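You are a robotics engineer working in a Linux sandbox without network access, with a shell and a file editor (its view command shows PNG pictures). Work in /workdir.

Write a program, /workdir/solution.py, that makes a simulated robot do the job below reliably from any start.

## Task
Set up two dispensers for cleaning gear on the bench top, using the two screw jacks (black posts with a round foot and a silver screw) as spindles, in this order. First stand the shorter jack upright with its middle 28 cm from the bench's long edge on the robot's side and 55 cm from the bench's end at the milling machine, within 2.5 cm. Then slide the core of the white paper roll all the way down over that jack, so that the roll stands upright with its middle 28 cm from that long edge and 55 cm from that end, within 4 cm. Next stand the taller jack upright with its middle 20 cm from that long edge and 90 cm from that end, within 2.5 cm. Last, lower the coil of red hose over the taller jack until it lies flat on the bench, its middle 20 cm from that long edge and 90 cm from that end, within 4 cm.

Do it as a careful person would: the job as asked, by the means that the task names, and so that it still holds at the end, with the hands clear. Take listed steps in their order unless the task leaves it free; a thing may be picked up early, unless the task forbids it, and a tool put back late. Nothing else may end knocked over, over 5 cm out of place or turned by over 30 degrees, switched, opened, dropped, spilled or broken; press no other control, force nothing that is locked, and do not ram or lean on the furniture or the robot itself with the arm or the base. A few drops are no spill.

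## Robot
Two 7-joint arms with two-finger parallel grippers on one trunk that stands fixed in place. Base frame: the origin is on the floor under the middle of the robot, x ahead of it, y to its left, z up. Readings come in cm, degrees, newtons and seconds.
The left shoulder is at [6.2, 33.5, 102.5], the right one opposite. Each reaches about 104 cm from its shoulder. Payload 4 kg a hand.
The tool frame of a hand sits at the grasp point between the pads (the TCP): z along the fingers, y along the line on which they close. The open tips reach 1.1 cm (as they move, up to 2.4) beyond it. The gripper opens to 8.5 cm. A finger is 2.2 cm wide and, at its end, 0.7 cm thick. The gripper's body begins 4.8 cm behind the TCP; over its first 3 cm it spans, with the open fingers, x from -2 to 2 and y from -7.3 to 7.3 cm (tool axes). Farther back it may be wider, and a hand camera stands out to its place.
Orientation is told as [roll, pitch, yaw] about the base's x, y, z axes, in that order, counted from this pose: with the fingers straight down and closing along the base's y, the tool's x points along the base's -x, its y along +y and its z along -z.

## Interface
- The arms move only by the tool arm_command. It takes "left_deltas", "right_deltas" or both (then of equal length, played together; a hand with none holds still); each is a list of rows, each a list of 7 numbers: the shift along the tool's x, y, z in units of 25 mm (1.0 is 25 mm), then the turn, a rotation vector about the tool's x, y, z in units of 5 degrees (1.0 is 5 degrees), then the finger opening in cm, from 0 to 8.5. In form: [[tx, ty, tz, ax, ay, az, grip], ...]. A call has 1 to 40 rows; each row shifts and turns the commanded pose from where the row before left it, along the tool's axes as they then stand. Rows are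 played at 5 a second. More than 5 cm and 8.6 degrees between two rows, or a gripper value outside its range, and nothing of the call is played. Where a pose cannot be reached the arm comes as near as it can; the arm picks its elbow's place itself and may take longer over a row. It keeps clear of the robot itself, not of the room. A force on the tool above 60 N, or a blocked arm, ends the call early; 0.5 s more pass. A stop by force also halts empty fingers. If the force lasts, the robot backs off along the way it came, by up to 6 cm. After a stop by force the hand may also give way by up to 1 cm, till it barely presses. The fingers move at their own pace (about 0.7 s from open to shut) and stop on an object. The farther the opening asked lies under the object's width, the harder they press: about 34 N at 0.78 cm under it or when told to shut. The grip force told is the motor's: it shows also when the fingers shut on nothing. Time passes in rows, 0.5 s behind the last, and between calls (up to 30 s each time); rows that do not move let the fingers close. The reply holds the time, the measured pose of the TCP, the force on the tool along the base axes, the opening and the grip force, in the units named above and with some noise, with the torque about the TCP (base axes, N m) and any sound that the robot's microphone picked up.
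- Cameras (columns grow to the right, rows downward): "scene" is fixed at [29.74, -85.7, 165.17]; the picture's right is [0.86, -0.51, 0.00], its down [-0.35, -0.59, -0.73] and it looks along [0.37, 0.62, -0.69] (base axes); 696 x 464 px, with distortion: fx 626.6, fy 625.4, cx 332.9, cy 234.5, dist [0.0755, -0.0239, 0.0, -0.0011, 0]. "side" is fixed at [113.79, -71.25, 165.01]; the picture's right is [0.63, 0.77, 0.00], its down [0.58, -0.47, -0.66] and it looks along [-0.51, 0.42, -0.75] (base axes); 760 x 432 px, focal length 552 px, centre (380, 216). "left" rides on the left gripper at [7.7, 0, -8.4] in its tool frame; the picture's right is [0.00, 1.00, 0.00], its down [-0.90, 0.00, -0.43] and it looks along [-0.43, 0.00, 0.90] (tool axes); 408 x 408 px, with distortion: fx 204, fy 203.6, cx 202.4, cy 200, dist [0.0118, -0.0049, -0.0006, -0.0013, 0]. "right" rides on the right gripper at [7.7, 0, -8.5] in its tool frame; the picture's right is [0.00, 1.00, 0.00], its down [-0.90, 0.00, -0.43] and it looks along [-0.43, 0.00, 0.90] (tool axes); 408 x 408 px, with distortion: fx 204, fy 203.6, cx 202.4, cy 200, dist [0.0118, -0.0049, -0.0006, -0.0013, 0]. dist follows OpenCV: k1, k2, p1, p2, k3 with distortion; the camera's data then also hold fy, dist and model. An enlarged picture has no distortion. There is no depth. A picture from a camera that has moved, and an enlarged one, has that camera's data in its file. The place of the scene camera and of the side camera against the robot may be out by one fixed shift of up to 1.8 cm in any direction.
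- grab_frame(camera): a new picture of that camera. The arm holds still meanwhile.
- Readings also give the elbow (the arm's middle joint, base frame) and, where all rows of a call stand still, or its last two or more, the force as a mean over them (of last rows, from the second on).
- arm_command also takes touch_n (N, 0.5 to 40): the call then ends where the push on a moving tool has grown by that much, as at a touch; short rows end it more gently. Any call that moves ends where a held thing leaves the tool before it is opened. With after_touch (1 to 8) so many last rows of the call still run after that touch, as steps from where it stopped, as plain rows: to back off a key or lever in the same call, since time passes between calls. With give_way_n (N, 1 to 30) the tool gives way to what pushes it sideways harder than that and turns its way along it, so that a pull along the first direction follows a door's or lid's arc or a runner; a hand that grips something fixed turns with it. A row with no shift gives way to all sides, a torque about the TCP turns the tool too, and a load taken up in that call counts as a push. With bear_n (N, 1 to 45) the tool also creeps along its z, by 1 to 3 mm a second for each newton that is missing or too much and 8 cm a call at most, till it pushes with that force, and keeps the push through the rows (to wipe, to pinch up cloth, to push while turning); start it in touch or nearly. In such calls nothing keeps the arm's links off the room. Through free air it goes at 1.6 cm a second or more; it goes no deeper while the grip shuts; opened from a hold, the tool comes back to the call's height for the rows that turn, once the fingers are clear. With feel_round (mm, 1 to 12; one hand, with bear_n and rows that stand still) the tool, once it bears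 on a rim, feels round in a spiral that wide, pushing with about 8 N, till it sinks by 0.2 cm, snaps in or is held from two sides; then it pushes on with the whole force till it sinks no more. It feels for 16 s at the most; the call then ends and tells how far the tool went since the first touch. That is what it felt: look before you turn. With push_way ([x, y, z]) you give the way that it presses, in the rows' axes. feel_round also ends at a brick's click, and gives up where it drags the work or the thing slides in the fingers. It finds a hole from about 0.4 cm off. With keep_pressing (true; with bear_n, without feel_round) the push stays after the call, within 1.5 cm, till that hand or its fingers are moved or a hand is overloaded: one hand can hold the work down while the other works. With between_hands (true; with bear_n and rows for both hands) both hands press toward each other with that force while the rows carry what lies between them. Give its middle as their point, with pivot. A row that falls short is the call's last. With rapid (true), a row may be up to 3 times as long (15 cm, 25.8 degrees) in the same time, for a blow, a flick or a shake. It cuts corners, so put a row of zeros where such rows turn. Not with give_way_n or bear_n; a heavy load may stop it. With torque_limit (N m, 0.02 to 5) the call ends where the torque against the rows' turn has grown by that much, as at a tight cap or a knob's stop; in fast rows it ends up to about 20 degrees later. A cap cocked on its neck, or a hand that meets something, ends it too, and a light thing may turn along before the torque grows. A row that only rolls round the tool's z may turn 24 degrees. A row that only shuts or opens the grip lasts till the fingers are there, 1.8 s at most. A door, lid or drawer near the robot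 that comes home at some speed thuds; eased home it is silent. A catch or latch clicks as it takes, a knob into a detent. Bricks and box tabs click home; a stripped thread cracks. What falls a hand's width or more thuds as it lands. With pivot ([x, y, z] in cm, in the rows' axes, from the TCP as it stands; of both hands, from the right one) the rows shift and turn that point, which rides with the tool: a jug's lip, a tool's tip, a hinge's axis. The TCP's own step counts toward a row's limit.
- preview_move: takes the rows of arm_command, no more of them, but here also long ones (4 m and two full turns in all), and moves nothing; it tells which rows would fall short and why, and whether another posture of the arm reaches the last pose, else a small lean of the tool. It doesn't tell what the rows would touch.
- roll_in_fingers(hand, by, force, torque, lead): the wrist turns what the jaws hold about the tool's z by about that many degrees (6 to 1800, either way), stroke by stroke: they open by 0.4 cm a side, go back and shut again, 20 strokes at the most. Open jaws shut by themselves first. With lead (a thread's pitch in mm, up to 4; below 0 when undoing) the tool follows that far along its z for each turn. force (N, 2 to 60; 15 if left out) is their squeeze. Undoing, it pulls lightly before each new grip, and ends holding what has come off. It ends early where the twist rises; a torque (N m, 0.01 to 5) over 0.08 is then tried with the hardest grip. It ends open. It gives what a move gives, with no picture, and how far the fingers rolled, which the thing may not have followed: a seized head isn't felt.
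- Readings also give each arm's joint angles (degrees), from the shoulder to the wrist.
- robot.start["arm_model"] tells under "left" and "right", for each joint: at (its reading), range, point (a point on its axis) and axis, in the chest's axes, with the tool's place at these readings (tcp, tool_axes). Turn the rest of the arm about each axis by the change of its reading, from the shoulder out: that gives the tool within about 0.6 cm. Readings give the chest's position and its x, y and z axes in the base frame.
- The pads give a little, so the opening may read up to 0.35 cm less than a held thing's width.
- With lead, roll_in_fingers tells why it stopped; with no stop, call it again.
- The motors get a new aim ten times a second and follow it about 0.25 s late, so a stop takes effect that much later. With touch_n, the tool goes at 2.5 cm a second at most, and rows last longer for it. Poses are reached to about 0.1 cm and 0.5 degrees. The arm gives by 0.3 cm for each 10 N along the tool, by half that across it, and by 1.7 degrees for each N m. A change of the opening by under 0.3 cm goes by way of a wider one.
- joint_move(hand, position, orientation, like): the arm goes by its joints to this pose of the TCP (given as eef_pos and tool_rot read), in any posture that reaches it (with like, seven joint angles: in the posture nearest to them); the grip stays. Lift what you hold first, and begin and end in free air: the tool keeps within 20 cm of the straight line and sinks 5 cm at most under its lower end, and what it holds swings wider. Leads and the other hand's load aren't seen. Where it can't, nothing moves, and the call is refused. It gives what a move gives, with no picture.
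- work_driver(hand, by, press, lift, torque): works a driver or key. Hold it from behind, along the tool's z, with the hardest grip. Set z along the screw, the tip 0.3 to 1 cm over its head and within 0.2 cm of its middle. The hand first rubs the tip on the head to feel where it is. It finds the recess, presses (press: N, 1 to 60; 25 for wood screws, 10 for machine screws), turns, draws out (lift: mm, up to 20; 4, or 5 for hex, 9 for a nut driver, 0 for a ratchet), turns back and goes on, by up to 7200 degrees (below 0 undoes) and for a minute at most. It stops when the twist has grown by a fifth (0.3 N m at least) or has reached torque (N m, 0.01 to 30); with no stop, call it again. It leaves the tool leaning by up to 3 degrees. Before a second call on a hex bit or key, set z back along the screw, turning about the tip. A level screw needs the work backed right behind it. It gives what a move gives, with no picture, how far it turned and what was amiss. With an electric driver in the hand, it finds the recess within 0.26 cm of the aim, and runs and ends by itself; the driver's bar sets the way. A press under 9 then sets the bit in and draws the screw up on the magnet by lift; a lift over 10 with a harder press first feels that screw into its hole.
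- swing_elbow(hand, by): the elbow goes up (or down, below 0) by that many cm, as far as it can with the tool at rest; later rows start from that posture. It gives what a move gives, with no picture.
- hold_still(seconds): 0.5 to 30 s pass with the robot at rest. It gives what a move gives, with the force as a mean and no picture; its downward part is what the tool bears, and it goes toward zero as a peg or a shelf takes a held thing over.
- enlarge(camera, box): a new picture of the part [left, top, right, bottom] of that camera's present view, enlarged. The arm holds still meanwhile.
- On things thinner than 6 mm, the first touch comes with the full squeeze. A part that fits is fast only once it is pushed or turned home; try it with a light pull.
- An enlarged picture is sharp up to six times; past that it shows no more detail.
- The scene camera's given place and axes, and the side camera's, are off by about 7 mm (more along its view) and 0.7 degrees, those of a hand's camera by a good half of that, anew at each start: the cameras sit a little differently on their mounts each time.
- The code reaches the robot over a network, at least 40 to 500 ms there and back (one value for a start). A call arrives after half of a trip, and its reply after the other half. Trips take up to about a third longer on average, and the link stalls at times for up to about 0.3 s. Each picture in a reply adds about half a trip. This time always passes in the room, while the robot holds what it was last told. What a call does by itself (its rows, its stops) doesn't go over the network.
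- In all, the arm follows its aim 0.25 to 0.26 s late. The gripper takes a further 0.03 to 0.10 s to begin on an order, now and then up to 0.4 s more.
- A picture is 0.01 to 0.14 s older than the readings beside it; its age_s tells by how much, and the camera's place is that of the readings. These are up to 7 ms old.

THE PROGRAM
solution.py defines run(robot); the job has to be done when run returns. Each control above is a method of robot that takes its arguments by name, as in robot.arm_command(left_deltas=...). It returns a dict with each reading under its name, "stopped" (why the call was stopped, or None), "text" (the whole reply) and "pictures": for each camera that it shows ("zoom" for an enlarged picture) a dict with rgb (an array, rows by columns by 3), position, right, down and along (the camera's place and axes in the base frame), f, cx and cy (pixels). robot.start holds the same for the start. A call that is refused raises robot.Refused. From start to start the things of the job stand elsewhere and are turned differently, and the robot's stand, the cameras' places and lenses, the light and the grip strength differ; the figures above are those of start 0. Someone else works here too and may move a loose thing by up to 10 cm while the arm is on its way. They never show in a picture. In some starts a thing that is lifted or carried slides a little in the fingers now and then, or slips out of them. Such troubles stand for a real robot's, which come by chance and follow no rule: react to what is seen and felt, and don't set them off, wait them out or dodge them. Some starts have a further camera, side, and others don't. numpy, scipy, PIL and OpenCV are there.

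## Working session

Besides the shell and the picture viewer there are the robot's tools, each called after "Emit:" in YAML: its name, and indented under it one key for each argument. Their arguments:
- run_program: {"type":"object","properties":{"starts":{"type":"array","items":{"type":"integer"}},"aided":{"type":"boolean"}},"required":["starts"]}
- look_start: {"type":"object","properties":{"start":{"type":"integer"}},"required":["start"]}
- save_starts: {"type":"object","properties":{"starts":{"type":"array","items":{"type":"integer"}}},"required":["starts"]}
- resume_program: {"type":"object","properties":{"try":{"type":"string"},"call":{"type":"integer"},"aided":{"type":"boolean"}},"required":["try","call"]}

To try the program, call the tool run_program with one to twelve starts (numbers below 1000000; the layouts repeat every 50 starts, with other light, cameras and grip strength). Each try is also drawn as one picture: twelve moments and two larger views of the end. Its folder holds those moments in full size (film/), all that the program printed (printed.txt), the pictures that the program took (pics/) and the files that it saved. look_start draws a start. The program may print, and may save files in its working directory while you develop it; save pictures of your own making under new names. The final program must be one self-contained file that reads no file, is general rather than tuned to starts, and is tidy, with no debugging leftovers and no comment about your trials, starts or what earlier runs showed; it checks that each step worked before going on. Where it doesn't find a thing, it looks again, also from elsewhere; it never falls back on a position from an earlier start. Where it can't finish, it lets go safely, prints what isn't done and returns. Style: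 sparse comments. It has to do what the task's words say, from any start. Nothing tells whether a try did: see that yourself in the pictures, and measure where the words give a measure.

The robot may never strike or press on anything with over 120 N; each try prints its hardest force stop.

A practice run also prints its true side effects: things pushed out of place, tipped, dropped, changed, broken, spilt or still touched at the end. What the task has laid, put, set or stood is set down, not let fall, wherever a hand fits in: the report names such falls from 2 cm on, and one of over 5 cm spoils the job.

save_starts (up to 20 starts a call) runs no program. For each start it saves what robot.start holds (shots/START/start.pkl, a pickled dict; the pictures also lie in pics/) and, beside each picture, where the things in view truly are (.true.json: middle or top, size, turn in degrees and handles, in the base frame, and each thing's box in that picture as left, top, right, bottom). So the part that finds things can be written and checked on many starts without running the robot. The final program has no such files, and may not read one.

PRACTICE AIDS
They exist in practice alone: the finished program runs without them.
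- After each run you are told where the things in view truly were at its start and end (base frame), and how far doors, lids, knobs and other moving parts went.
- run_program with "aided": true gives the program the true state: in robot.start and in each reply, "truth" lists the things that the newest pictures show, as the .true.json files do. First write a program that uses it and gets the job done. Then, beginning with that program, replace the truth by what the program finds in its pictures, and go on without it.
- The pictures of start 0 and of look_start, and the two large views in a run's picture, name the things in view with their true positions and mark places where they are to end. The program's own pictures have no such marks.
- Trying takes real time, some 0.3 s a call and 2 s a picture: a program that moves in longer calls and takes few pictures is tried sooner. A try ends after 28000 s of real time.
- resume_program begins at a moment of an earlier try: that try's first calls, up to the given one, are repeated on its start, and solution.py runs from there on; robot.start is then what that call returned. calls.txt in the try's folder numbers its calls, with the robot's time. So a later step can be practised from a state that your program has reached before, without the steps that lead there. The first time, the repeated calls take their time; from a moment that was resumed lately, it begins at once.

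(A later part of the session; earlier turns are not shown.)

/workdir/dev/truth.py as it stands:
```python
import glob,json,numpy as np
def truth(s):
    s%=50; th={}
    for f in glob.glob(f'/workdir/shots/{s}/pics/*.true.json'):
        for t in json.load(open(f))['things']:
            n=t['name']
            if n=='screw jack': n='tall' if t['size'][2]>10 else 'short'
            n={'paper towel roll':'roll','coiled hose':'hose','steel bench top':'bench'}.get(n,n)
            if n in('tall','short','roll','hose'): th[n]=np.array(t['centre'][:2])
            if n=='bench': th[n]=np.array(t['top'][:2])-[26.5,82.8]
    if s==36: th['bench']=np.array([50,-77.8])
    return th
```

```bash
cd /workdir && cat src/c_job.py; cat dev/hooks.py; cat dev/build.sh; cat dev/lg.sh; ls . dev runs 2>/dev/null
```

```text
# ---------------------------------------------------------------- the job

# Distances from the bench's long edge and from its end, in the order of the steps.
GOALS = {SHORT: (28, 55), ROLL: (28, 55), TALL: (20, 90), HOSE: (20, 90)}
SPINDLES = {ROLL: SHORT, HOSE: TALL}
# Where hands keep out, from the bench's corner: the mill's panel, the mill, the tools on the bench.
KEEP_OUT = [((-8, -40, 11), (46, 19, 90)), ((-8, -40, -5), (110, 1, 90)),
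            ((-2, 133, -5), (75, 180, 26)), ((34, 103, -5), (75, 180, 12))]
HOMES = {"right": (55, -30, 115, 0, 20, 0), "left": (55, 24, 115, 0, 20, 0)}
RESTS = {"right": (44, -40, 115, 0, 15, 0), "left": (44, 40, 115, 0, 15, 0)}
SIDE_VIEWS = [("left", (66, 14, 110, -42, 50, 0)), ("right", (64, -20, 112, 32, 48, 0)),
              ("right", (68, -27, 112, -15, 50, 0)), ("right", (66, -26, 101, -48, 58, 0))]
SAFE_Z = 106.0
CARRY = 2.5
SEAT = 2.2
SEEN = 0.5

Grip = namedtuple("Grip", "tilt offset opening run_in handicap")
Plan = namedtuple("Plan", "arm grip pick end_azimuth")


def grips(name, threading):
    """Ways to hold an upright thing; offset leads from its foot to the TCP: ahead, to the left, up."""
    if name == HOSE:
        return [Grip(tilt, (0, side * 11.5, 3.7), 7.0, 12, 0.04 * tilt) for tilt in (0, 10, 20) for side in (-1, 1)]
    if name != ROLL:
        return [Grip(tilt, (0, 0, SHAPES[name].height - 1.4), WIDE, 10, 0.03 * abs(tilt - 25))
                for tilt in range(10, 75, 5)]
    # One finger goes into the core, as deep as its slanting width fits there.
    ways = []
    for tilt in range(10, 36 if threading else 60, 2):
        sin, cos, tan = (f(np.radians(tilt)) for f in (np.sin, np.cos, np.tan))
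        depth = min(max((3.0 - 2.2 * cos) / tan, 3.0 * sin * cos), 3.0)
        span = depth * tan + min(depth / tan, 2.2 * cos)
        ahead = depth * tan - span / 2 + 1.1 * cos - 2.15 * sin
        ways.append(Grip(tilt, (ahead, -3.45, 23 - depth + 1.1 * sin + 2.15 * cos), 5.7, 7, 0.08 * tilt))
    return ways


def grip_poses(foot, azimuths, grip):
    offsets = turn(np.outer(azimuths, UP)) @ grip.offset
    return np.c_[foot + offsets, azimuths, np.full(len(azimuths), grip.tilt), 0 * azimuths]


class Job:
    def __init__(self, robot):
        self.arms = {side: Arm(robot, side) for side in ("right", "left")}
        self.bench = None
        self.things = {}
        self.placed = set()

    def on_bench(self, x, y, z=0):
        return self.bench.pos + self.bench.rot @ (x, y, z)

    def other_arm(self, arm):
        return next(other for other in self.arms.values() if other is not arm)

    def others(self, *names):
        return [thing for name, thing in self.things.items() if name not in names]

    def obstacles(self, arm, *without):
        boxes = [Box(self.bench.pos + low, self.bench.pos + high) for low, high in KEEP_OUT] if self.bench else []
        things = [thing for thing in self.others(*without) if thing is not arm.load]
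        return [*things, *boxes, self.other_arm(arm).hand]

    def travel(self, arm, goal, *without):
        goal = np.array(goal, float)
        if np.abs(goal - arm.pose).max() > 0.5:
            arm.move(*arm.find_path(goal, self.obstacles(arm, *without))[1:], step=2.5 if arm.load else 4.5)

    def encircles(self, ring):
        """Whether that roll or coil is round its jack."""
        if ring not in self.things or SPINDLES[ring] not in self.things:
            return False
        return flat_distance(self.things[ring].pos, self.things[SPINDLES[ring]].pos) < SHAPES[ring].rings[0, 2]

    # ------------------------------------------------------------ looking

    def recognise(self, name, trials, views, enough=SEEN):
        """The first of the trial poses that the pictures bear out."""
        others = self.others(name)
        twin = self.things.get({SHORT: TALL, TALL: SHORT}.get(name))
        for trial in trials:
            fit([trial], views, others)
            if support(trial, views, others) > enough and not (twin and flat_distance(trial.pos, twin.pos) < 4):
                return trial
        return None

    def find_again(self, name, views, radius=14):
        known = self.things[name]
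        trials = [copy.copy(known)]
        if name == ROLL and SHORT in self.things:
            trials.append(Thing(known.shape, self.things[SHORT].pos + SEAT * UP, freedom=SEATED))
        standing = Thing(known.shape, (0, 0, BENCH_Z))
        return self.recognise(name, trials, views, 0.8 * SEEN) or self.recognise(
            name, candidates(standing, views, known.middle - radius, known.middle + radius, 3), views)

    def search(self, name, views):
        standing = Thing(SHAPES[name], (0, 0, BENCH_Z))
        return candidates(standing, views, self.on_bench(0, 15), self.on_bench(62, 130), 5)

    def first_survey(self, views):
        """Finds the bench and the things, and measures how the hand cameras sit."""
        bench = find_bench(views)
        if bench is None:
            raise Setback("the bench's corner wasn't found")
        self.bench = bench
        things = {name: self.search(name, views)[0] for name in (HOSE, ROLL)}
        jacks = self.search(SHORT, views)[:2]
        mounts = [arm.mount for arm in self.arms.values()]
        fit([bench, *things.values(), *jacks], views, reaches=(2, 1.5, 1, 0.6), mounts=mounts)
        things[SHORT], things[TALL] = sorted(jacks, key=lambda jack: tallness(jack, views, things.values()))
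        things[TALL].shape = SHAPES[TALL]
        for mount in mounts:
            mount[:] = 0
        fit([bench, *things.values()], views, mounts=mounts)
        for name, thing in things.items():
            if support(thing, views, [other for other in things.values() if other is not thing]) < SEEN:
                raise Setback(f"the {name} wasn't found")
        self.things = things

    def survey(self):
        """Brings the places of all things up to date, with more views while one is missing."""
        views = []
        for arm in self.arms.values():
            self.travel(arm, HOMES[arm.side])
        views += [arm.look() for arm in self.arms.values()]
        missing = [HOSE, ROLL, TALL, SHORT]
        for side, pose in [*SIDE_VIEWS, (None, None)]:
            for name in list(missing) if self.things else ():
                hidden = name == SHORT and ROLL not in missing and self.encircles(ROLL)
                found = self.things[name] if hidden else self.find_again(name, views)
                if found:
                    self.things[name] = found
                    missing.remove(name)
            if not missing:
                return
            if side:
                arm = self.arms[side]
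                self.travel(self.other_arm(arm), RESTS[self.other_arm(arm).side])
                self.travel(arm, pose)
                views.append(arm.look())
        if not self.things:
            return self.first_survey(views)
        for name in missing:
            found = self.recognise(name, self.search(name, views), views)
            if not found:
                raise Setback(f"the {name} wasn't found")
            self.things[name] = found

    def confirm(self, name, arm):
        """Measures the thing from where the hand is, and makes sure that nothing near it was moved."""
        views = [arm.look()]
        known = self.things[name]
        found = self.find_again(name, views)
        if not found or flat_distance(found.middle, known.middle) > 1.5:
            raise Setback(f"the {name} isn't where it was")
        self.things[name] = found
        for other, thing in self.things.items():
            if other != name and other not in self.placed and flat_distance(thing.pos, known.pos) < 35:
                found = self.find_again(other, views)
                if found and flat_distance(found.middle, thing.middle) > 2.5:
                    raise Setback(f"the {other} isn't where it was")

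    # ------------------------------------------------------------ handling

    def plan(self, name, goal, rise, *without):
        """The roomiest way to take the thing to the goal, coming down on it from rise above."""
        thing = self.things[name]
        swings = np.arange(-130, 131, 10.0) if name == HOSE else np.arange(-80, 81, 10.0)
        there = thing.shape.surface() + goal
        if any(other.gap(there).min() < 1 for other in self.others(name, SPINDLES.get(name), *without)):
            return None
        best, top = None, -np.inf
        for arm in self.arms.values():
            obstacles = self.obstacles(arm, name, *without)[:-1]
            for grip in grips(name, rise > CARRY):
                ends = []
                for foot, lift in ((thing.pos, CARRY), (goal, rise)):
                    poses = grip_poses(foot, azimuth_of(foot - arm.shoulder) + swings, grip)
                    route = np.vstack([poses, backed(poses, grip.run_in / 2), backed(poses, grip.run_in),
                                       raised(poses, lift)])
                    room = arm.clearance(route, obstacles, grip.opening).reshape(4, -1).min(0)
                    slack = arm.slack(route).reshape(4, -1).min(0)
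                    merit = room.clip(None, 4) + 0.3 * slack.clip(None, 3) - 0.03 * abs(foot[1] - arm.shoulder[1])
                    merit -= (0.003 if name == HOSE else 0.02) * np.abs(swings)
                    ends.append((poses, np.where((room > 1) & (slack > 0), merit, -np.inf)))
                (picks, pick_merit), (puts, put_merit) = ends
                merits = pick_merit[:, None] + put_merit - 0.01 * np.abs(picks[:, 3:4] - puts[:, 3]) - grip.handicap
                i, j = np.unravel_index(np.argmax(merits), merits.shape)
                if merits[i, j] > top:
                    best, top = Plan(arm, grip, picks[i], puts[j, 3]), merits[i, j]
        return best

    def pick_up(self, name, plan):
        arm, grip, pick = plan.arm, plan.grip, plan.pick
        self.travel(self.other_arm(arm), RESTS[self.other_arm(arm).side])
        above = arm.viewpoint(self.things[name].middle, pick[3], max(grip.tilt, 34), SAFE_Z, self.obstacles(arm))
        if above is not None:
            self.travel(arm, above)
            self.confirm(name, arm)
        if arm.opening != grip.opening:
            arm.set_grip(grip.opening)
        self.travel(arm, backed(pick, grip.run_in))
        self.confirm(name, arm)
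        thing = self.things[name]
        pick = grip_poses(thing.pos, pick[3:4], grip)[0]
        ready = backed(pick, grip.run_in)
        arm.move(ready, step=1)
        if not arm.move(pick, step=0.5, touch=2.5) and np.linalg.norm((arm.pose - pick)[:3]) > 0.4:
            arm.move(ready, step=1)
            raise Setback(f"the hand met something on its way to the {name}")
        self.placed.discard(name)
        arm.set_grip(0.0)
        if not 1.6 < arm.width < 4.2:
            arm.set_grip(grip.opening)
            arm.move(ready, step=1)
            raise Setback(f"the grip on the {name} failed")
        if name == ROLL:
            thing.squash, thing.freedom = 0.21, np.array(PINCHED)
        arm.hold(thing)
        arm.move(raised(arm.pose, CARRY), step=0.8)

    def set_down(self, arm, foot, grip):
        """Lowers the load until it rests there, lets go and draws the hand back."""
        touch = {SHAPES[HOSE]: 10, SHAPES[ROLL]: 3}.get(arm.load.shape, 5)
        pose = arm.pose_for(foot)
        if arm.pose[2] < pose[2] + 4 or arm.move(raised(pose, 3), step=0.5, touch=touch):
            if arm.move(raised(pose, -1.5), step=0.2, touch=touch):
                raise Setback("the load didn't come to rest")
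        if arm.pose[2] > pose[2] + 3:
            raise Setback("the load met something on its way down")
        thing = arm.load
        arm.set_grip(grip.opening)
        thing.pos, thing.rot = np.r_[thing.pos[:2], foot[2]], np.eye(3)
        arm.move(backed(arm.pose, grip.run_in), step=1)

    def measure_over_jack(self, arm, azimuths):
        """Measures the held roll against its jack, the other hand looking on from these directions."""
        roll, jack, helper = self.things[ROLL], self.things[SHORT], self.other_arm(arm)
        views = []
        for azimuth in azimuths:
            pose = helper.viewpoint(jack.top + 3 * UP, azimuth, 64, 99, self.obstacles(helper))
            if pose is not None:
                self.travel(helper, pose)
                views.append(helper.look())
        others = self.others(ROLL, SHORT)
        fit([roll, jack], [*views, arm.look()], others, reaches=(2.5, 2, 1.5, 1, 0.6, 0.35, 0.25))
        arm.hold(roll)
        if min(support(roll, views, [jack, *others]), support(jack, views, [roll, *others])) < SEEN:
            raise Setback("the roll and its jack can't be made out")

    def thread_roll(self, arm):
        """Brings the core down over the jack's head and post."""
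        jack = self.things[SHORT]
        azimuths = [-30, -80]
        for _ in range(4):
            self.measure_over_jack(arm, azimuths)
            azimuths.reverse()
            arm.move(arm.pose_for(jack.top + 1.2 * UP), step=0.5)
            if arm.move(arm.pose_for(jack.top - 2.5 * UP), step=0.15, touch=1.5):
                if arm.move(arm.pose_for(jack.pos + (SEAT + 3) * UP), step=0.2, touch=2.5):
                    return
            arm.move(raised(arm.pose, jack.top[2] + CARRY - arm.load.pos[2]), step=0.5)
        raise Setback("the core doesn't go over the jack")

    def transfer(self, name, goal, rise, plan):
        arm = plan.arm
        self.pick_up(name, plan)
        self.travel(arm, arm.pose_for(goal + rise * UP, plan.end_azimuth))
        if name == ROLL and rise > CARRY:
            self.thread_roll(arm)
            goal = self.things[SHORT].pos + SEAT * UP
        else:
            arm.move(arm.pose_for(goal + rise * UP), step=0.5)
        self.set_down(arm, goal, plan.grip)

    def make_room(self, name, goal, rise):
        """Puts aside what is in the way or, with nothing in the way, brings the thing itself nearer."""
        loose = [other for other in self.things if other != name and other not in self.placed]
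        culprit = next((other for other in loose if self.plan(name, goal, rise, other)), name)
        thing = self.things[culprit]
        spots = [self.on_bench(x, y) for x in range(10, 33, 4) for y in range(40, 120, 4)]
        taken = [(other.pos, other.shape.radius) for other in self.others(culprit)]
        taken += [(goal, SHAPES[name].radius)]
        for spot in sorted(spots, key=lambda spot: flat_distance(spot, thing.pos)):
            room = min(flat_distance(spot, place) - radius for place, radius in taken) - thing.shape.radius
            if room > 8 and flat_distance(spot, thing.pos) > 5:
                plan = self.plan(culprit, spot, CARRY)
                self.things[culprit] = thing.put_at(spot)
                helps = plan and self.plan(name, goal, rise)
                self.things[culprit] = thing
                if helps:
                    return self.transfer(culprit, spot, CARRY, plan)
        raise Setback(f"no room to handle the {name}")

    def do_step(self, name):
        goal, rise = self.on_bench(*GOALS[name]), CARRY
        if name == ROLL:
            goal = self.things[SHORT].pos + SEAT * UP
        if name in SPINDLES and not self.encircles(name):
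            rise = self.things[SPINDLES[name]].top[2] + CARRY + 0.5 - goal[2]
        plan = self.plan(name, goal, rise)
        if plan is None:
            return self.make_room(name, goal, rise)
        self.transfer(name, goal, rise, plan)
        if name == ROLL:
            self.things[ROLL].freedom = np.array(SEATED)
        self.placed.add(name)

    def undone(self):
        for name in list(self.placed):
            off = flat_distance(self.things[name].middle, self.on_bench(*GOALS[name]))
            if off > (3.0 if name in SPINDLES else 1.8) or (name in SPINDLES and not self.encircles(name)):
                self.placed.discard(name)
        return [name for name in GOALS if name not in self.placed]

    def let_go(self):
        """Sets down what a hand still holds, and lifts both hands clear."""
        for arm in self.arms.values():
            if arm.load:
                name = next(name for name, thing in self.things.items() if thing is arm.load)
                foot = np.r_[arm.load.pos[:2], BENCH_Z]
                for spot in sorted((foot + [x, y, 0] for x in range(-16, 1, 4) for y in range(-24, 25, 4)),
                                   key=lambda spot: flat_distance(spot, foot)):
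                    there = arm.load.shape.surface() + spot
                    if spot[0] > self.bench.pos[0] + 6 and all(
                            other.gap(there).min() > MARGIN for other in self.obstacles(arm)):
                        self.travel(arm, arm.pose_for(spot + CARRY * UP))
                        break
                self.set_down(arm, np.r_[arm.load.pos[:2], BENCH_Z], grips(name, False)[0])
            if arm.pose[2] < SAFE_Z - 8:
                arm.move(backed(arm.pose, 6), step=1)

    def work(self):
        right, left = self.arms.values()
        for arm in (right, left):
            arm.move(raised(arm.pose, 112 - arm.pose[2]))
        if right.pose[1] < -45:
            right.move(np.r_[36, -42, 114, right.pose[3:]])
        for arm in (right, left):
            arm.swing_to(np.array(HOMES[arm.side], float))
        for _ in range(12):
            try:
                self.let_go()
                self.survey()
                if not self.undone():
                    return
                self.do_step(self.undone()[0])
            except Setback as setback:
                print("Trying again:", setback)


def run(robot):
    job = Job(robot)
    job.work()
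    for name in job.undone():
        print(f"Not done: the {name} isn't in its place.")


# ================= dev hooks
import time, traceback, builtins
np.set_printoptions(precision=2, suppress=True, linewidth=220)
_log = open('log.txt', 'w')
def L(*a): _log.write(' '.join(map(str, a)) + '\n'); _log.flush()
def print(*a):
    L('!!', *a)
    if 'Not done' in a[0]: builtins.print(*a)
_NAME = {id(v): k for k, v in SHAPES.items()}
def _nm(t): return _NAME.get(id(t.shape), '?').split()[0] if t.shape is not BenchTop else 'bench'
_TR = {}; _JOB = []
class _Proxy:
    def __init__(s, r): s._r = r; s.start = r.start; s.Refused = r.Refused; s.n = 0; s.cmd = {}
    def __getattr__(s, k):
        f = getattr(s._r, k)
        def g(**kw):
            s.n += 1
            r = f(**kw)
            if k in ('grab_frame', 'enlarge'):
                L(f'  #{s.n} pic', kw['camera'])
                tr = r.get('truth')
                if tr:
                    if isinstance(tr, dict): tr = tr.get('things', tr)
                    for t in tr:
                        n = t['name']
                        if n == 'screw jack': n = 'tall' if max(t['size']) > 10 else 'short'
                        n = {'paper towel roll': 'paper', 'coiled hose': 'hose'}.get(n, n)
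                        if n in ('tall', 'short', 'paper', 'hose'):
                            v = (tuple(t['centre']), tuple(t['size']))
                            if n not in _TR or np.abs(np.subtract(_TR[n], v)).max() > 0.12: L('     TRUE', n, v[0], v[1])
                            _TR[n] = v
            elif k == 'preview_move':
                if 'every row' not in r['text']: L(f'  #{s.n} preview', r['text'][:400])
            else:
                h = kw.get('hand') or ('left' if 'left_deltas' in kw else 'right')
                p = pose_of(r[h + '_eef_pos'], Rotation.from_euler('xyz', r[h + '_tool_rot'], degrees=True).as_matrix() @ READING_AXES)
                if k == 'joint_move': s.cmd[h] = [np.array(kw['position']), Rotation.from_euler('xyz', kw['orientation'], degrees=True).as_matrix() @ READING_AXES]
                elif k == 'arm_command' and h in s.cmd:
                    c = s.cmd[h]
                    for row in kw[h + '_deltas']: c[0] = c[0] + c[1] @ row[:3] * 2.5; c[1] = c[1] @ turn(np.array(row[3:6]) * 5)
                    if r['stopped']: s.cmd[h] = [p[:3].copy(), axes_of(p)]
                d = (p - pose_of(*s.cmd[h])) if h in s.cmd else np.zeros(6)
                pc = 99
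                if _JOB and _JOB[0].bench:
                    j = _JOB[0]; e = np.array(r[h + '_elbow'], float); w = backed(p, HAND_LENGTH)[:3]
                    pc = (Box(j.bench.pos + (-7, -40, 11), j.bench.pos + (46, 17, 90)).gap(np.linspace(e, w, 8)) - 5).min()
                if r['stopped'] and 'as was asked' not in r['stopped']: L('     TEXT', r['text'][:260].replace('\n', ' | '))
                if pc < 6: L(f'     PANEL {pc:.1f}', r[h + '_elbow'])
                L(f"  #{s.n} t{r['t']:.0f} {k[:3]} {h[0]}{len(kw.get(h + '_deltas', []))} {p.round(1)} w{r[h + '_grip_width']} F{np.round(r.get(h + '_mean force', r[h + '_ft_force']), 1)} q{np.round(r[h + '_joint angles']).astype(int)} d{d}",
                  ('touch%s' % kw['touch_n']) if 'touch_n' in kw else '', (r['stopped'] or '')[:60], r.get('heard') or '')
            return r
        return g
def _desc(t):
    if t is None: return 'None'
    n = _nm(t); e = ''
    if n in _TR: e = f" err{t.middle[:2] - _TR[n][0][:2]}"
    return f"{n} {t.pos}" + (f" ax{t.axis[:2]} sq{t.squash:.2f}" if t.lean > 0.01 else '') + e
_support = support
def support(thing, views, others=()):
    v = _support(thing, views, others)
    if thing.shape is not UPPER_POST: L(f'     sup {v:.2f} v{len(views)}', _desc(thing))
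    return v
def _wrap(cls, name, show):
    f = getattr(cls, name)
    def g(self, *a, **k):
        L('>', name, *[x for x in a if isinstance(x, str)]) if show is None else None
        t0 = time.process_time(); r = f(self, *a, **k)
        if show: L('<', name, f'{time.process_time() - t0:.1f}s', show(self, a, r))
        return r
    setattr(cls, name, g)
for _n in ('survey', 'do_step', 'make_room', 'pick_up', 'set_down', 'thread_roll'): _wrap(Job, _n, None)
_wrap(Job, 'first_survey', lambda s, a, r: f"bench {s.bench.pos} {azimuth_of(s.bench.rot[:, 0]):.2f} mounts {[x.mount for x in s.arms.values()]}")
_wrap(Job, 'plan', lambda s, a, r: f"{a[0]} {a[1]} " + (f"{r.arm.side} tilt {r.grip.tilt} pick {r.pick} end {r.end_azimuth:.0f}" if r else 'None'))
_wrap(Arm, 'find_path', lambda s, a, r: ' '.join(str(p[:5].round().astype(int)) for p in r[1:-1]))
_init = Job.__init__
def _i(self, r): _JOB[:] = [self]; _init(self, r)
Job.__init__ = _i
_run = run
def run(robot):
    try: _run(_Proxy(robot))
    except Exception: L(traceback.format_exc()); raise
#!/bin/bash
cd /workdir
if [ "$1" = final ]; then cat src/a_vision.py src/b_motion.py src/c_job.py > solution.py
else cat src/a_vision.py src/b_motion.py src/c_job.py dev/hooks.py $2 > solution.py; fi
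python3 -m pyflakes solution.py 2>/dev/null | grep -v redefinition; python3 -c "import ast;ast.parse(open('solution.py').read())"; wc -l solution.py
#!/bin/bash
# lg.sh RUN [grep -E pattern] : compact log
cat /workdir/runs/$1/log.txt | grep -E "${2:-.}" | sed -E 's/ q\[[^]]*\]//; s/ d\[[^]]*\]//; s/  +/ /g; s/\[ /[/g; s/\. / /g; s/\.\]/]/g; s/ \]/]/g; s/stopped in row ([0-9]+) \((left|right) hand\): /STOP\1 /' | cut -c1-${3:-150}
.:
dev
pics
runs
shots
solution.py
src
start0

dev:
build.sh
fake.py
geo.py
hooks.py
kin.py
lg.sh
m.png
mlib.py
mont.py
offl.py
showrun.py
sq.py
sq2.py
stat.py
summ.py
t1.py
t2.py
t3.py
t4.py
thr.py
truth.py

runs:
004_start1
005_start32
006_start1
007_start1
008_start1
009_start32
009_start35
009_start7
009_start9
010_start24
010_start34
010_start46
010_start7
011_start3
012_start0
012_start11
012_start5
012_start7
```

```bash
cd /workdir && dev/lg.sh 012_start5 . 170 | grep -v '^ sup' | head -150 | tail -95
```

```text
 #47 t95 arm l7 [55 24 114.9 0.2 20.2 0] w8.5 F[0.1 -0.6 -0.1] 
 #48 pic right
 TRUE short (77.6, -27.0, 75.6) (5.6, 5.6, 7.2)
 #49 pic left
> do_step paper roll
< plan 0.3s paper roll [77.77 -26.94 74.2] right tilt 26 pick [82.01 -18.36 95.32 13.85 26 0] end 5
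> pick_up paper roll
< find_path 0.0s 
 #51 t99 arm l7 [44.1 39.9 115.4 -0.2 14.8 0.2] w8.5 F[-0.5 -0 -0.3] 
< find_path 0.0s 
 #53 t101 arm r7 [69.7 -18.1 106.1 13.7 33.8 0.1] w8.53 F[0.6 0.4 -0.4] 
 #54 pic right
 #55 t103 arm r3 [69.7 -18.2 106.1 13.7 33.9 0.1] w5.73 F[-0.2 0 -0] 
< find_path 0.0s 
 #57 t106 arm r5 [79.4 -18.8 101.8 13.7 26.3 -0.2] w5.73 F[0.7 -0.3 -0.2] 
 #58 pic right
 #59 t108 arm r3 [78.9 -19.2 101.5 14.2 26.1 0.3] w5.73 F[-0.4 -0.2 -0.3] 
 #60 t112 arm r16 [81.7 -18.4 95.1 13.7 25.7 0.1] w5.73 F[0.2 -0.1 0.1] touch2.5 
 #61 t114 arm r3 [81.8 -18.4 95.2 13.7 25.5 -0.2] w3.18 F[0.3 -0.2 1] 
 #62 t115 arm r6 [81.8 -18.4 97.6 13.8 25.5 -0.3] w3.1 F[-0 -0.3 -1.3] 
< find_path 1.0s [78 -21 111 11 26] [78 -30 111 5 26] [78 -30 111 5 26]
 #64 t120 arm r13 [77.6 -30.4 111.4 5.1 25.6 -0.4] w3.1 F[-0 -0.5 -1.6] 
> thread_roll
< find_path 0.0s 
 #66 t125 arm l16 [61.1 -17.4 99 -30.1 64 -0] w8.5 F[-0.2 -0.7 0.1] 
 #67 pic left
 TRUE paper (77.8, -26.6, 99.7) (11.2, 11.2, 23.0)
< find_path 0.0s 
 #69 t128 arm l9 [74.6 -8.2 98.8 -79.9 64.1 0.1] w8.5 F[0.3 -0.4 0.3] 
 #70 pic left
 #71 pic right
 #72 t132 arm r6 [77.2 -30.4 109.4 5.1 24.8 -0.6] w3.1 F[-0.1 0 -1.9] 
 #73 t135 arm r26 [77.4 -30.3 108.3 5.2 24.8 -0.5] w3.1 F[0.2 0.1 -0.9] touch1.5 STOP11 the force on the tool change 
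 #74 t137 arm r8 [77.4 -30.3 110.9 5.1 24.8 -0.6] w3.1 F[-0.1 0 -1.3] 
 #75 pic left
 TRUE paper (77.3, -26.8, 99.1) (11.2, 11.2, 23.0)
< find_path 0.0s 
 #77 t140 arm l9 [61.4 -17.2 99 -30 64.1 0.1] w8.5 F[-0 -0.1 0.2] 
 #78 pic left
 #79 pic right
 #80 t143 arm r5 [77.7 -30.3 109.6 5.1 24.8 -0.2] w3.1 F[0.2 -0.2 -1.3] 
 #81 t150 arm r27 [77.6 -30.3 106.1 5.1 24.8 -0.2] w3.1 F[0 0.2 -1.9] touch1.5 
 #82 t155 arm r30 [77.7 -30.3 102.4 5.1 24.9 0] w3.1 F[-0.4 1 0.2] touch2.5 STOP22 the force on the tool change 
 #83 t159 arm r20 [77.7 -30.3 110.8 5.1 24.8 -0.2] w3.1 F[-0 0.1 -1.6] 
 #84 pic left
 TRUE paper (77.8, -26.7, 99.1) (11.2, 11.2, 23.0)
< find_path 0.0s 
 #86 t163 arm l9 [74.2 -8 99 -79.9 63.9 0] w8.5 F[0.2 -0.2 0.2] 
 #87 pic left
 #88 pic right
 #89 t166 arm r5 [77.6 -30.2 109.8 5.2 23.4 1.1] w3.09 F[0.2 0.1 -1.8] 
 #90 t172 arm r27 [77.6 -30.2 106.1 5.2 23.4 1.1] w3.09 F[0 0 -2] touch1.5 
 #91 t178 arm r29 [77.5 -30.4 100.7 5.2 23.4 1.1] w3.09 F[0.1 -0 -1.6] touch2.5 
> set_down
 #92 t183 arm r25 [77.6 -30.2 97.6 5.1 23.4 1.2] w3.09 F[0.4 1.3 -0.2] touch3 STOP18 the force on the tool change 
 #93 t185 arm r3 [77.7 -30.4 97.6 5.1 23.4 1.2] w5.72 F[0.1 -0.2 0.2] 
 #94 t187 arm r9 [75 -30.6 104.2 5.1 23.4 1.2] w5.72 F[-0.1 -0.1 0.2] 
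> survey
< find_path 0.0s 
 #96 t190 arm r8 [54.6 -30.3 114.9 0.2 20.1 -0.1] w5.72 F[-0.9 0.1 0.4] 
< find_path 0.0s 
 #98 t194 arm l15 [54.8 23.8 114.9 0.1 20 0] w8.5 F[-0.3 0.5 0.7] 
 #99 pic right
 TRUE paper (77.6, -26.4, 85.5) (11.2, 11.2, 23.0)
 #100 pic left
> do_step tall jack
< plan 0.4s tall jack [70.11 7.09 72] right tilt 25 pick [59.61 -8.6 92.6 24.99 25 0] end 32
> pick_up tall jack
< find_path 0.0s 
 #102 t198 arm l7 [44.2 40.3 115.3 0.1 15 -0.2] w8.5 F[-0.2 0.3 0.1] 
< find_path 0.0s 
 #104 t200 arm r7 [48.7 -13.4 105.9 25 34 -0.1] w5.72 F[0.1 0.5 -0.5] 
 #105 pic right
 #106 t203 arm r3 [48.7 -13.4 105.9 25 33.9 0] w8.53 F[0.1 0.1 -0] 
< find_path 0.0s 
 #108 t205 arm r4 [56.2 -10.7 101.7 25 25 -0.1] w8.53 F[0.4 -0.2 -0.3] 
 #109 pic right
 #110 t206 arm r3 [55.6 -10.5 101.7 25 25 -0.1] w8.53 F[0 -0 -0.2] 
 #111 t212 arm r23 [59.2 -8.6 92.6 25 25 -0.1] w8.53 F[0.1 -0.2 -0.2] touch2.5 
 #112 t214 arm r3 [59.2 -8.6 92.6 24.9 25 -0.2] w2.4 F[0.6 -0.6 0.4] 
 #113 t216 arm r6 [59.4 -8.7 95.1 25 24.9 -0.1] w2.4 F[-0 0 -9.1] 
< find_path 0.0s 
 TEXT t: 219.2 | left_eef_pos: [44.18, 40.22, 115.32] | left_tool_rot: [0.2, 15.0, -179.8] | left_ft_force: [0.3, 0.1, -0.5] | left_mean force: [-0.29, -0.26, -0.2] | lef
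 #115 t219 arm r10 [69.7 7.2 95.2 32.2 25.1 0.2] w0.0 F[0.9 0.6 0.1] STOP10 the held thing left the tool 
 #116 t221 arm r3 [69.7 7.2 95.2 32.2 25.1 0.2] w8.52 F[-0.1 -0.1 0.1] 
!! Trying again: the held thing slipped out
 #117 t224 arm r8 [67.5 5.8 100.6 32.2 25.2 0.2] w8.52 F[-0.2 -0.1 0.4] 
> survey
< find_path 0.0s 
 #119 t227 arm r12 [54.9 -29.5 115.2 -0.1 19.9 -0.1] w8.52 F[-0.6 -0.5 0.1] 
< find_path 0.0s 
 #121 t230 arm l7 [54.9 23.6 114.8 0.2 19.8 0] w8.5 F[0.5 -0.7 -0.1] 
 #122 pic right
 TRUE tall (72.8, 7.8, 74.4) (5.6, 5.6, 12.1)
 #123 pic left
```

```bash
cd /workdir && ls runs/012_start5 runs/012_start5/film; cat dev/fake.py; cat dev/mlib.py; cat dev/mont.py; cat dev/thr.py
```

```text
runs/012_start5:
calls.txt
film
film.png
log.txt
pics
printed.txt
solution.py

runs/012_start5/film:
00_0s.png
01_37s.png
02_71s.png
03_90s.png
04_114s.png
05_150s.png
06_194s.png
07_241s.png
08_311s.png
09_369s.png
10_454s.png
11_534s.png
import sys,time; sys.path.insert(0,'/workdir/dev')
for f in('a_vision','b_motion','c_job'): exec(open(f'/workdir/src/{f}.py').read())
from truth import truth
np.set_printoptions(precision=1,suppress=True,linewidth=200)
KEY={SHORT:'short',TALL:'tall',ROLL:'roll',HOSE:'hose'}
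class Fake:
    def __init__(s):
        s.p={h:np.array(HOMES[h][:3],float) for h in HOMES}; s.R={h:axes_of(HOMES[h]) for h in HOMES}; s.w={h:8.5 for h in HOMES}; s.start=s.rep(); s.rows=0; s.job=None
    def rep(s,stop=None):
        r={'chest position':[0,0,102.5],'stopped':stop}
        for h in HOMES: r.update({h+'_eef_pos':s.p[h].copy(),h+'_tool_rot':Rotation.from_matrix(s.R[h]@READING_AXES).as_euler('xyz',degrees=True),h+'_grip_width':s.w[h],h+'_elbow':[0,0,0],h+'_joint angles':[0]*7,h+'_ft_force':[0,0,0],h+'_mean force':[0,0,0]})
        return r
    def preview_move(s,**k): return {'text':'every row is in reach'}
    def joint_move(s,hand,position,orientation,like=None):
        s.p[hand]=np.array(position); s.R[hand]=Rotation.from_euler('xyz',orientation,degrees=True).as_matrix()@READING_AXES; return s.rep()
    def arm_command(s,touch_n=None,**k):
        (h,rows),=k.items(); h=h.split('_')[0]; arm=s.job.arms[h]
        for r in rows:
            assert np.linalg.norm(r[:3])*2.5<=5 and np.linalg.norm(r[3:6])*5<=8.6
            s.p[h]=s.p[h]+s.R[h]@r[:3]*2.5; s.R[h]=s.R[h]@turn(np.array(r[3:6])*5); s.w[h]=max(r[6],2.6); s.rows+=1
            if touch_n and arm.load:
                z=(s.p[h]+s.R[h]@arm.load_pos)[2]; floor=72+(SEAT if arm.load.shape is SHAPES[ROLL] and s.job.encircles(ROLL) else 0)
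                if z<floor: return s.rep('as was asked')
        return s.rep()
def go(seed,jit):
    T=truth(seed); rb=Fake(); job=rb.job=Job(rb); out=[]
    job.bench=Thing(BenchTop,np.r_[T['bench'],72]); job.things={n:Thing(SHAPES[n],np.r_[T[k],72]) for n,k in KEY.items()}
    rng=np.random.default_rng(seed+jit*100)
    while jit:
        n=list(KEY)[rng.integers(4)]; t=job.things[n].shifted(np.r_[heading(rng.uniform(0,360))*rng.uniform(6,10),np.zeros(4)])
        if t.pos[0]>T['bench'][0]+t.shape.radius and all(o.gap(t.shape.surface()+t.pos).min()>1 for o in job.obstacles(job.arms['left'],n)):
            job.things[n]=t; out.append(f"[{KEY[n]}{t.pos[:2]}]"); break
    def sv():
        for a in job.arms.values(): job.travel(a,HOMES[a.side])
    job.survey=sv; job.confirm=lambda *a:None
    def mo(arm,az):
        h=job.other_arm(arm)
        for a in az:
            p=h.viewpoint(job.things[SHORT].top+3*UP,a,64,99,job.obstacles(h))
            if p is None: out.append('NOVIEW')
            else:
                job.travel(h,p)
                if p[4]<56: out.append(f'view{p[4]:.0f}')
    job.measure_over_jack=mo
    tr=job.transfer
    def transfer(name,goal,rise,plan):
        sw=plan.pick[3]-azimuth_of(plan.pick[:3]-plan.arm.shoulder)
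        out.append(f"{KEY[name]}:{plan.arm.side[0]}{plan.grip.tilt}/{sw:.0f}"+('' if flat_distance(goal,job.on_bench(*GOALS[name]))<1 else '(park)')); tr(name,goal,rise,plan)
    job.transfer=transfer
    fp=Arm.find_path
    def find_path(arm,goal,obs):
        p=fp(arm,goal,obs); ps=sample(p,1.); c=arm.clearance(ps,obs,arm.width).min()
        if c<1 or arm.slack(ps).min()<-.3: out.append(f"c{c:.1f}s{arm.slack(ps).min():.1f}")
        if arm.load and p[:,2].max()>max(p[0,2],p[-1,2])+1: out.append('HIGH')
        return p
    Arm.find_path=find_path; t0=time.time()
    for i in range(8):
        try:
            job.let_go(); job.survey()
            if not job.undone(): break
            job.do_step(job.undone()[0])
        except Setback as e: out.append('!!'+str(e))
    Arm.find_path=fp
    return f"{seed} {time.time()-t0:.0f}s "+' '.join(out)+(' UNDONE' if job.undone() else '')
if __name__=='__main__':
    from multiprocessing import Pool
    with Pool(2) as p:
        for r in p.starmap(go,[(s,int(sys.argv[1])) for s in range(int(sys.argv[2]),int(sys.argv[3]))]): print(r[:260])
import numpy as np, time, pickle
from scipy.spatial.transform import Rotation as Rot
R0=np.diag([-1.,1,-1])
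SH={'left':np.array([6.2,33.5,102.5]),'right':np.array([6.2,-33.5,102.5])}
np.set_printoptions(precision=2,suppress=True,linewidth=200)
def ori(az,tilt,flip=True):
    R=Rot.from_euler('z',az,degrees=True).as_matrix()@Rot.from_euler('y',-tilt,degrees=True).as_matrix()@R0
    return R@np.diag([-1.,-1,1]) if flip else R
def rows_to(p,R,p1,R1,g,v=4.5,w=8):
    rv=Rot.from_matrix(R.T@R1).as_rotvec()
    n=max(1,int(np.ceil(max(np.linalg.norm(p1-p)/v,np.degrees(np.linalg.norm(rv))/w))))
    rows=[];Rc=R
    for i in range(n):
        rows.append([*(Rc.T@(p1-p)/n/2.5),*(np.degrees(rv)/n/5),g]); Rc=Rc@Rot.from_rotvec(rv/n).as_matrix()
    return [[float(x) for x in r] for r in rows]
class B:
    def __init__(s,robot):
        s.robot=robot; s.r=robot.start; s.g={h:(8.5 if s.r[h+'_finger_force']<3 else 0.) for h in SH}
    def pose(s,h):
        return np.array(s.r[h+'_eef_pos'],float), Rot.from_euler('xyz',s.r[h+'_tool_rot'],degrees=True).as_matrix()@R0
    def say(s,h,tag):
        r=s.r; print(f"{tag:8s} t{r['t']} {h} p{r[h+'_eef_pos']} r{r[h+'_tool_rot']} F{r.get(h+'_mean force',r[h+'_ft_force'])} T{r[h+'_ft_torque']} w{r[h+'_grip_width']} f{r[h+'_finger_force']} q{np.round(r[h+'_joint angles']).astype(int)} e{np.round(r[h+'_elbow'])} {r['stopped'] or ''}",[k for k in r if not k.startswith(('left_','right_','chest','right j','left j')) and k not in('t','text','stopped','pictures','truth')])
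    def go(s,h,p1,R1=None,g=None,v=4.5,w=8,tag='go',**kw):
        if g is not None: s.g[h]=g
        p,R=s.pose(h); R1=R if R1 is None else R1
        rows=rows_to(p,R,np.array(p1,float),R1,s.g[h],v,w)
        for i in range(0,len(rows),40):
            s.r=s.robot.arm_command(**{h+'_deltas':rows[i:i+40]},**kw)
            if s.r['stopped']: break
        s.say(h,tag)
    def grip(s,h,g):
        s.g[h]=g; s.r=s.robot.arm_command(**{h+'_deltas':[[0,0,0,0,0,0,g]]*3}); s.say(h,'grip')
    def still(s,h,t=1):
        s.r=s.robot.hold_still(seconds=t); s.say(h,'still')
    def jm(s,h,p,R,like=None):
        e=Rot.from_matrix(R@R0).as_euler('xyz',degrees=True)
        kw={'like':list(map(float,like))} if like is not None else {}
        s.r=s.robot.joint_move(hand=h,position=[float(x) for x in p],orientation=[float(x) for x in e],**kw); s.say(h,'jm')
    def truth(s,cams=('scene',)):
        T={}
        for c in cams:
            q=s.robot.grab_frame(camera=c); T.update(parse(q['truth']))
        return T
def parse(tr):
    T={}
    if isinstance(tr,dict): tr=tr.get('things',tr)
    for t in tr:
        n=t['name']
        if n=='screw jack': n='tall' if max(t['size'])>10 else 'short'
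        T[{'paper towel roll':'roll','coiled hose':'hose','steel bench top':'bench'}.get(n,n)]=t
    return T
def azto(h,p): d=np.array(p)[:2]-SH[h][:2]; return np.degrees(np.arctan2(d[1],d[0]))
def mintilt(h,p,lim=71.5):
    for t in range(0,80):
        if np.linalg.norm(np.array(p)-30.95*ori(azto(h,p),t)[:,2]-SH[h])<lim: return t
    return 80
import pickle, sys, numpy as np, cv2
def load(s): return pickle.load(open(f'/workdir/shots/{s}/start.pkl','rb'))
def mont(ims, cols, w, h):
    rows=(len(ims)+cols-1)//cols
    M=np.zeros((rows*h,cols*w,3),np.uint8)
    for i,(lab,im) in enumerate(ims):
        k=min(w/im.shape[1],h/im.shape[0])
        r=cv2.resize(im,None,fx=k,fy=k,interpolation=cv2.INTER_AREA if k<1 else cv2.INTER_CUBIC)[:h,:w].copy()
        cv2.putText(r,str(lab),(4,16),0,0.55,(255,255,0),2)
        M[i//cols*h:i//cols*h+r.shape[0], i%cols*w:i%cols*w+r.shape[1]]=r
    return M
def save(p,im): cv2.imwrite(p,np.ascontiguousarray(im[...,::-1]))
if __name__=='__main__':
    cam=sys.argv[1]; ss=[int(x) for x in sys.argv[2:]]
    save('/workdir/dev/m.png',mont([(s,load(s)['pictures'][cam]['rgb']) for s in ss],3,620,420))
import sys,re,glob; sys.path.insert(0,'/workdir/dev')
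from mont import *
ims=[]
for a in sys.argv[1:]:
    run,k=a.split(':'); L=open(f'/workdir/runs/{run}/log.txt').read().split('\n'); fs=[f for f in sorted(glob.glob(f'/workdir/runs/{run}/pics/*.png')) if '/000' not in f]
    n=0; c=0
    for l in L:
        if ' pic ' in l: n+=1
        if re.search(r'sup .* paper .*sq0\.(?!00)',l):
            if c==int(k): ims+=[(run[4:]+' '+f.split('/')[-1],cv2.imread(f)[...,::-1]) for f in fs[n-3:n]]
            c+=1
save('/workdir/dev/m.png',mont(ims,3,500,500))
```

View /workdir/runs/012_start5/film/07_241s.png

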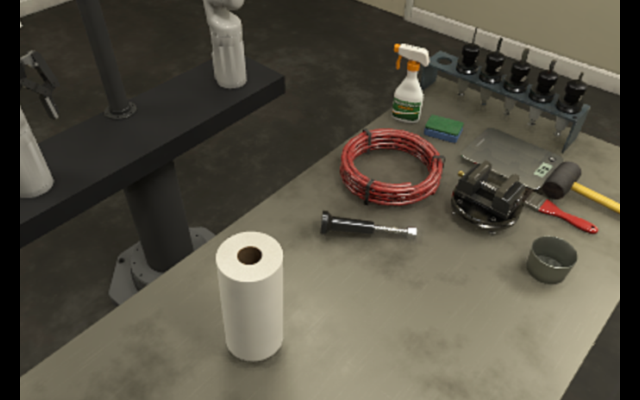

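```bash
cd /workdir && dev/lg.sh 012_start11 . 150 | grep -v '^ sup' | grep -v find_path | sed -n 1,95p
```

```text
 #2 t2 arm r4 [47.3 -26.6 111.9 179.9 -0.1 0] w8.52 F[-0.3 -0.3 0.5] 
 #4 t3 arm l5 [51.7 17.8 111.9 180 -0 0] w8.52 F[-0.3 0.3 1.2] 
 #5 t12 joi r0 [55 -30 115.1 0.1 20 0] w8.52 F[0.2 0.5 -0.1] 
 #6 t13 arm r3 [55 -30 114.9 0.2 20 -0.1] w8.52 F[0.2 -0.2 0.2] 
 #7 t21 joi l0 [55 24 115 -0.2 20.1 0.3] w8.52 F[0 1.1 -0.1] 
 #8 t22 arm l3 [55.1 24 115 0.3 19.8 -0.1] w8.52 F[-0.1 0.2 0.1] 
> survey
 #9 pic right
 TRUE short (67.5, -43.2, 75.6) (5.6, 5.6, 7.2)
 TRUE paper (79.4, -5.2, 83.5) (11.2, 11.2, 23.0)
 TRUE tall (58.2, -12.4, 78.0) (5.6, 5.6, 12.1)
 TRUE hose (63.7, 36.2, 75.4) (26.4, 26.4, 6.8)
 #10 pic left
 #12 t25 arm r6 [43.9 -40 114.9 -0.2 15 0.1] w8.52 F[-0.8 -0.3 0.1] 
 #14 t28 arm l9 [65.9 14 110.1 -41.9 50 0.1] w8.52 F[0 -0.3 0.4] 
 #15 pic left
 #17 t30 arm l10 [44 40.1 114.7 -0 15.1 -0.5] w8.52 F[-0.6 0.5 0.2] 
 #19 t33 arm r9 [64.1 -20.2 112.2 31.8 47.9 -0.1] w8.52 F[0.4 0.6 0.2] 
 #20 pic right
 #22 t36 arm r9 [68 -26.7 112 -14.6 49.9 0] w8.52 F[0.2 0.1 -0.1] 
 #23 pic right
 #25 t38 arm r7 [66.1 -26.1 100.8 -48.1 58.1 0.3] w8.52 F[-0.2 0.6 -0.4] 
 #26 pic right
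< first_survey 12.4s bench [49.97 -77.77 72] -0.11 mounts [array([-0.26, 0.33, 0.71, 0.11, 0.03, 0.19]), array([-0.53, -0.07, -0.07, 0.05, -0.48, 0.13
> do_step short jack
< plan 0.2s short jack [78.07 -22.82 72] right tilt 25 pick [67.5 -43.22 83.6 -9.03 25 -0] end 8
> pick_up short jack
 #28 t54 arm r9 [54.2 -41.2 106.2 -9.6 34.1 -0.1] w8.52 F[-0.1 -0.2 -0.3] 
 #29 pic right
 #31 t56 arm r6 [63.2 -42.3 92.6 -8.8 24.9 -0.1] w8.52 F[0.8 0.1 -0.5] 
 #32 pic right
 #33 t58 arm r3 [63.4 -42.4 92.7 -8.8 25 -0.1] w8.52 F[0 -0.2 0.2] 
 #34 t63 arm r23 [67.4 -43.2 83.5 -8.8 25 -0.1] w8.52 F[-0.1 0.3 0] touch2.5 
 #35 t65 arm r3 [67.4 -43.2 83.5 -9.3 24.8 0] w2.41 F[-0.4 0.2 0.4] 
 #36 t67 arm r6 [67.4 -43.2 86 -9.3 24.9 0] w2.41 F[-0 0.3 -6.8] 
 TEXT t: 69.6 | left_eef_pos: [44.04, 40.12, 114.68] | left_tool_rot: [0.5, 15.1, -179.9] | left_ft_force: [-1.0, 0.8, 1.0] | left_mean force: [-0.05,
 #38 t70 arm r12 [77.7 -23.2 86.1 8.5 24.8 0.1] w0.01 F[1.4 0.6 -0] STOP12 the held thing left the tool 
 #39 t72 arm r3 [77.7 -23.3 86.1 8.5 24.8 0.1] w8.48 F[0 -0.2 0.2] 
!! Trying again: the held thing slipped out
 #40 t74 arm r8 [75.2 -23.8 91.5 8.5 24.8 0.1] w8.48 F[0 -0.2 0.5] 
> survey
 #42 t76 arm r10 [54.9 -29.9 115.1 -0.2 20 -0.2] w8.48 F[-0.8 0 1] 
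 #44 t79 arm l7 [54.9 24 115 -0.3 19.9 0.1] w8.52 F[0.1 -0.5 0.2] 
 #45 pic right
 TRUE short (73.2, -32.2, 75.6) (5.6, 5.6, 7.2)
 #46 pic left
> do_step short jack
< plan 0.2s short jack [78.07 -22.82 72] right tilt 25 pick [73.3 -32.16 83.6 1.13 25 0] end 8
> pick_up short jack
 #48 t82 arm l7 [44 39.9 115.1 0.3 15 -0.1] w8.52 F[-0.9 0.6 0] 
 #50 t84 arm r5 [60 -32.4 106 1 34 0.1] w8.48 F[0.6 -0.4 -0.5] 
 #51 pic right
 #53 t86 arm r6 [69 -32.2 92.9 1.2 25 0.1] w8.48 F[1 0.2 -0.5] 
 #54 pic right
 #55 t88 arm r3 [68.9 -32.3 92.7 1.2 25.1 0.1] w8.48 F[0.2 -0.2 -0.2] 
 #56 t93 arm r23 [73.1 -32.2 83.3 1.2 25.1 0.1] w8.48 F[-0 0.2 -0.1] touch2.5 
 #57 t95 arm r3 [73.1 -32.2 83.4 1.2 25.1 0.1] w0.01 F[0.2 0.1 -0.1] 
 #58 t97 arm r3 [73.1 -32.2 83.3 1.2 25.1 0.1] w8.51 F[-0 0.1 0] 
 #59 t100 arm r13 [69 -32.2 92.8 0.8 24.8 -0.2] w8.51 F[0.2 0 -0.2] 
!! Trying again: the grip on the short jack failed
 #60 t102 arm r9 [66.5 -32.1 98.1 0.8 24.8 -0.2] w8.51 F[-0.1 -0 -0.1] 
> survey
 #62 t104 arm r7 [54.9 -30.1 115.1 0.1 20.1 0] w8.51 F[-0.7 0.2 0.8] 
 #64 t107 arm l7 [54.8 23.8 115 0.1 20.2 0] w8.52 F[0.4 -0.3 -0] 
 #65 pic right
 TRUE short (68.6, -29.7, 75.6) (5.6, 5.6, 7.2)
 #66 pic left
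> do_step short jack
< plan 0.3s short jack [78.07 -22.82 72] right tilt 25 pick [68.7 -29.58 83.6 3.57 25 0] end 8
> pick_up short jack
 #68 t110 arm l7 [44.2 40 114.8 -0.2 14.9 0.2] w8.52 F[-0.6 0.5 -0] 
 #70 t112 arm r5 [55.1 -30.4 105.9 3.8 34.2 0.1] w8.51 F[0.3 0 -0.3] 
 #71 pic right
 #73 t114 arm r6 [64.4 -30 92.6 3.6 25 -0.3] w8.51 F[0.6 -0.1 -0.4] 
 #74 pic right
 #75 t116 arm r3 [64.4 -29.8 92.7 3.5 24.7 0.1] w8.51 F[-0.2 -0.2 0.3] 
 #76 t121 arm r23 [68.8 -29.4 83.6 3.5 24.7 0.1] w8.51 F[0 -0.4 0.2] touch2.5 
 #77 t123 arm r3 [68.8 -29.5 83.6 3.5 25.1 0.2] w2.39 F[0.7 -1.1 0.5] 
 #78 t124 arm r6 [68.8 -29.4 86 3.6 25 0.4] w2.39 F[-0.2 0.2 -6.6] 
 TEXT t: 126.9 | left_eef_pos: [44.2, 40.01, 114.76] | left_tool_rot: [-0.2, 14.9, 179.7] | left_ft_force: [-0.4, -0.6, -0.2] | left_mean force: [0.37
 #80 t127 arm r7 [78.4 -22.8 86.2 8.4 25.1 -0.1] w0.0 F[0.4 0.4 -0.1] STOP7 the held thing left the tool; 
 #81 t129 arm r3 [78.4 -22.8 86.1 8.5 25.1 -0.1] w8.51 F[0 0.1 0.1] 
!! Trying again: the held thing slipped out
 #82 t131 arm r9 [75.8 -23.1 91.6 8.5 25.1 -0.1] w8.51 F[-0.1 -0.2 -0.2] 
> survey
 #84 t134 arm r10 [55 -30 115 0 20 -0.2] w8.51 F[-0.7 -0.1 0.7] 
 #86 t136 arm l7 [55 24.1 115.1 -0.1 20 -0.2] w8.52 F[0.4 -0.3 0] 
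 #87 pic right
 TRUE short (74.3, -25.7, 75.6) (5.6, 5.6, 7.2)
 #88 pic left
> do_step short jack
< plan 0.3s short jack [78.07 -22.82 72] right tilt 25 pick [74.39 -25.56 83.6 6.62 25 0] end 8
> pick_up short jack
 #90 t139 arm l7 [44 40 115 0 15.2 0] w8.52 F[-0.3 0.9 0] 
 #92 t141 arm r5 [61 -27 106.1 6.7 33.8 0.2] w8.51 F[0.6 0.1 -0.6] 
```

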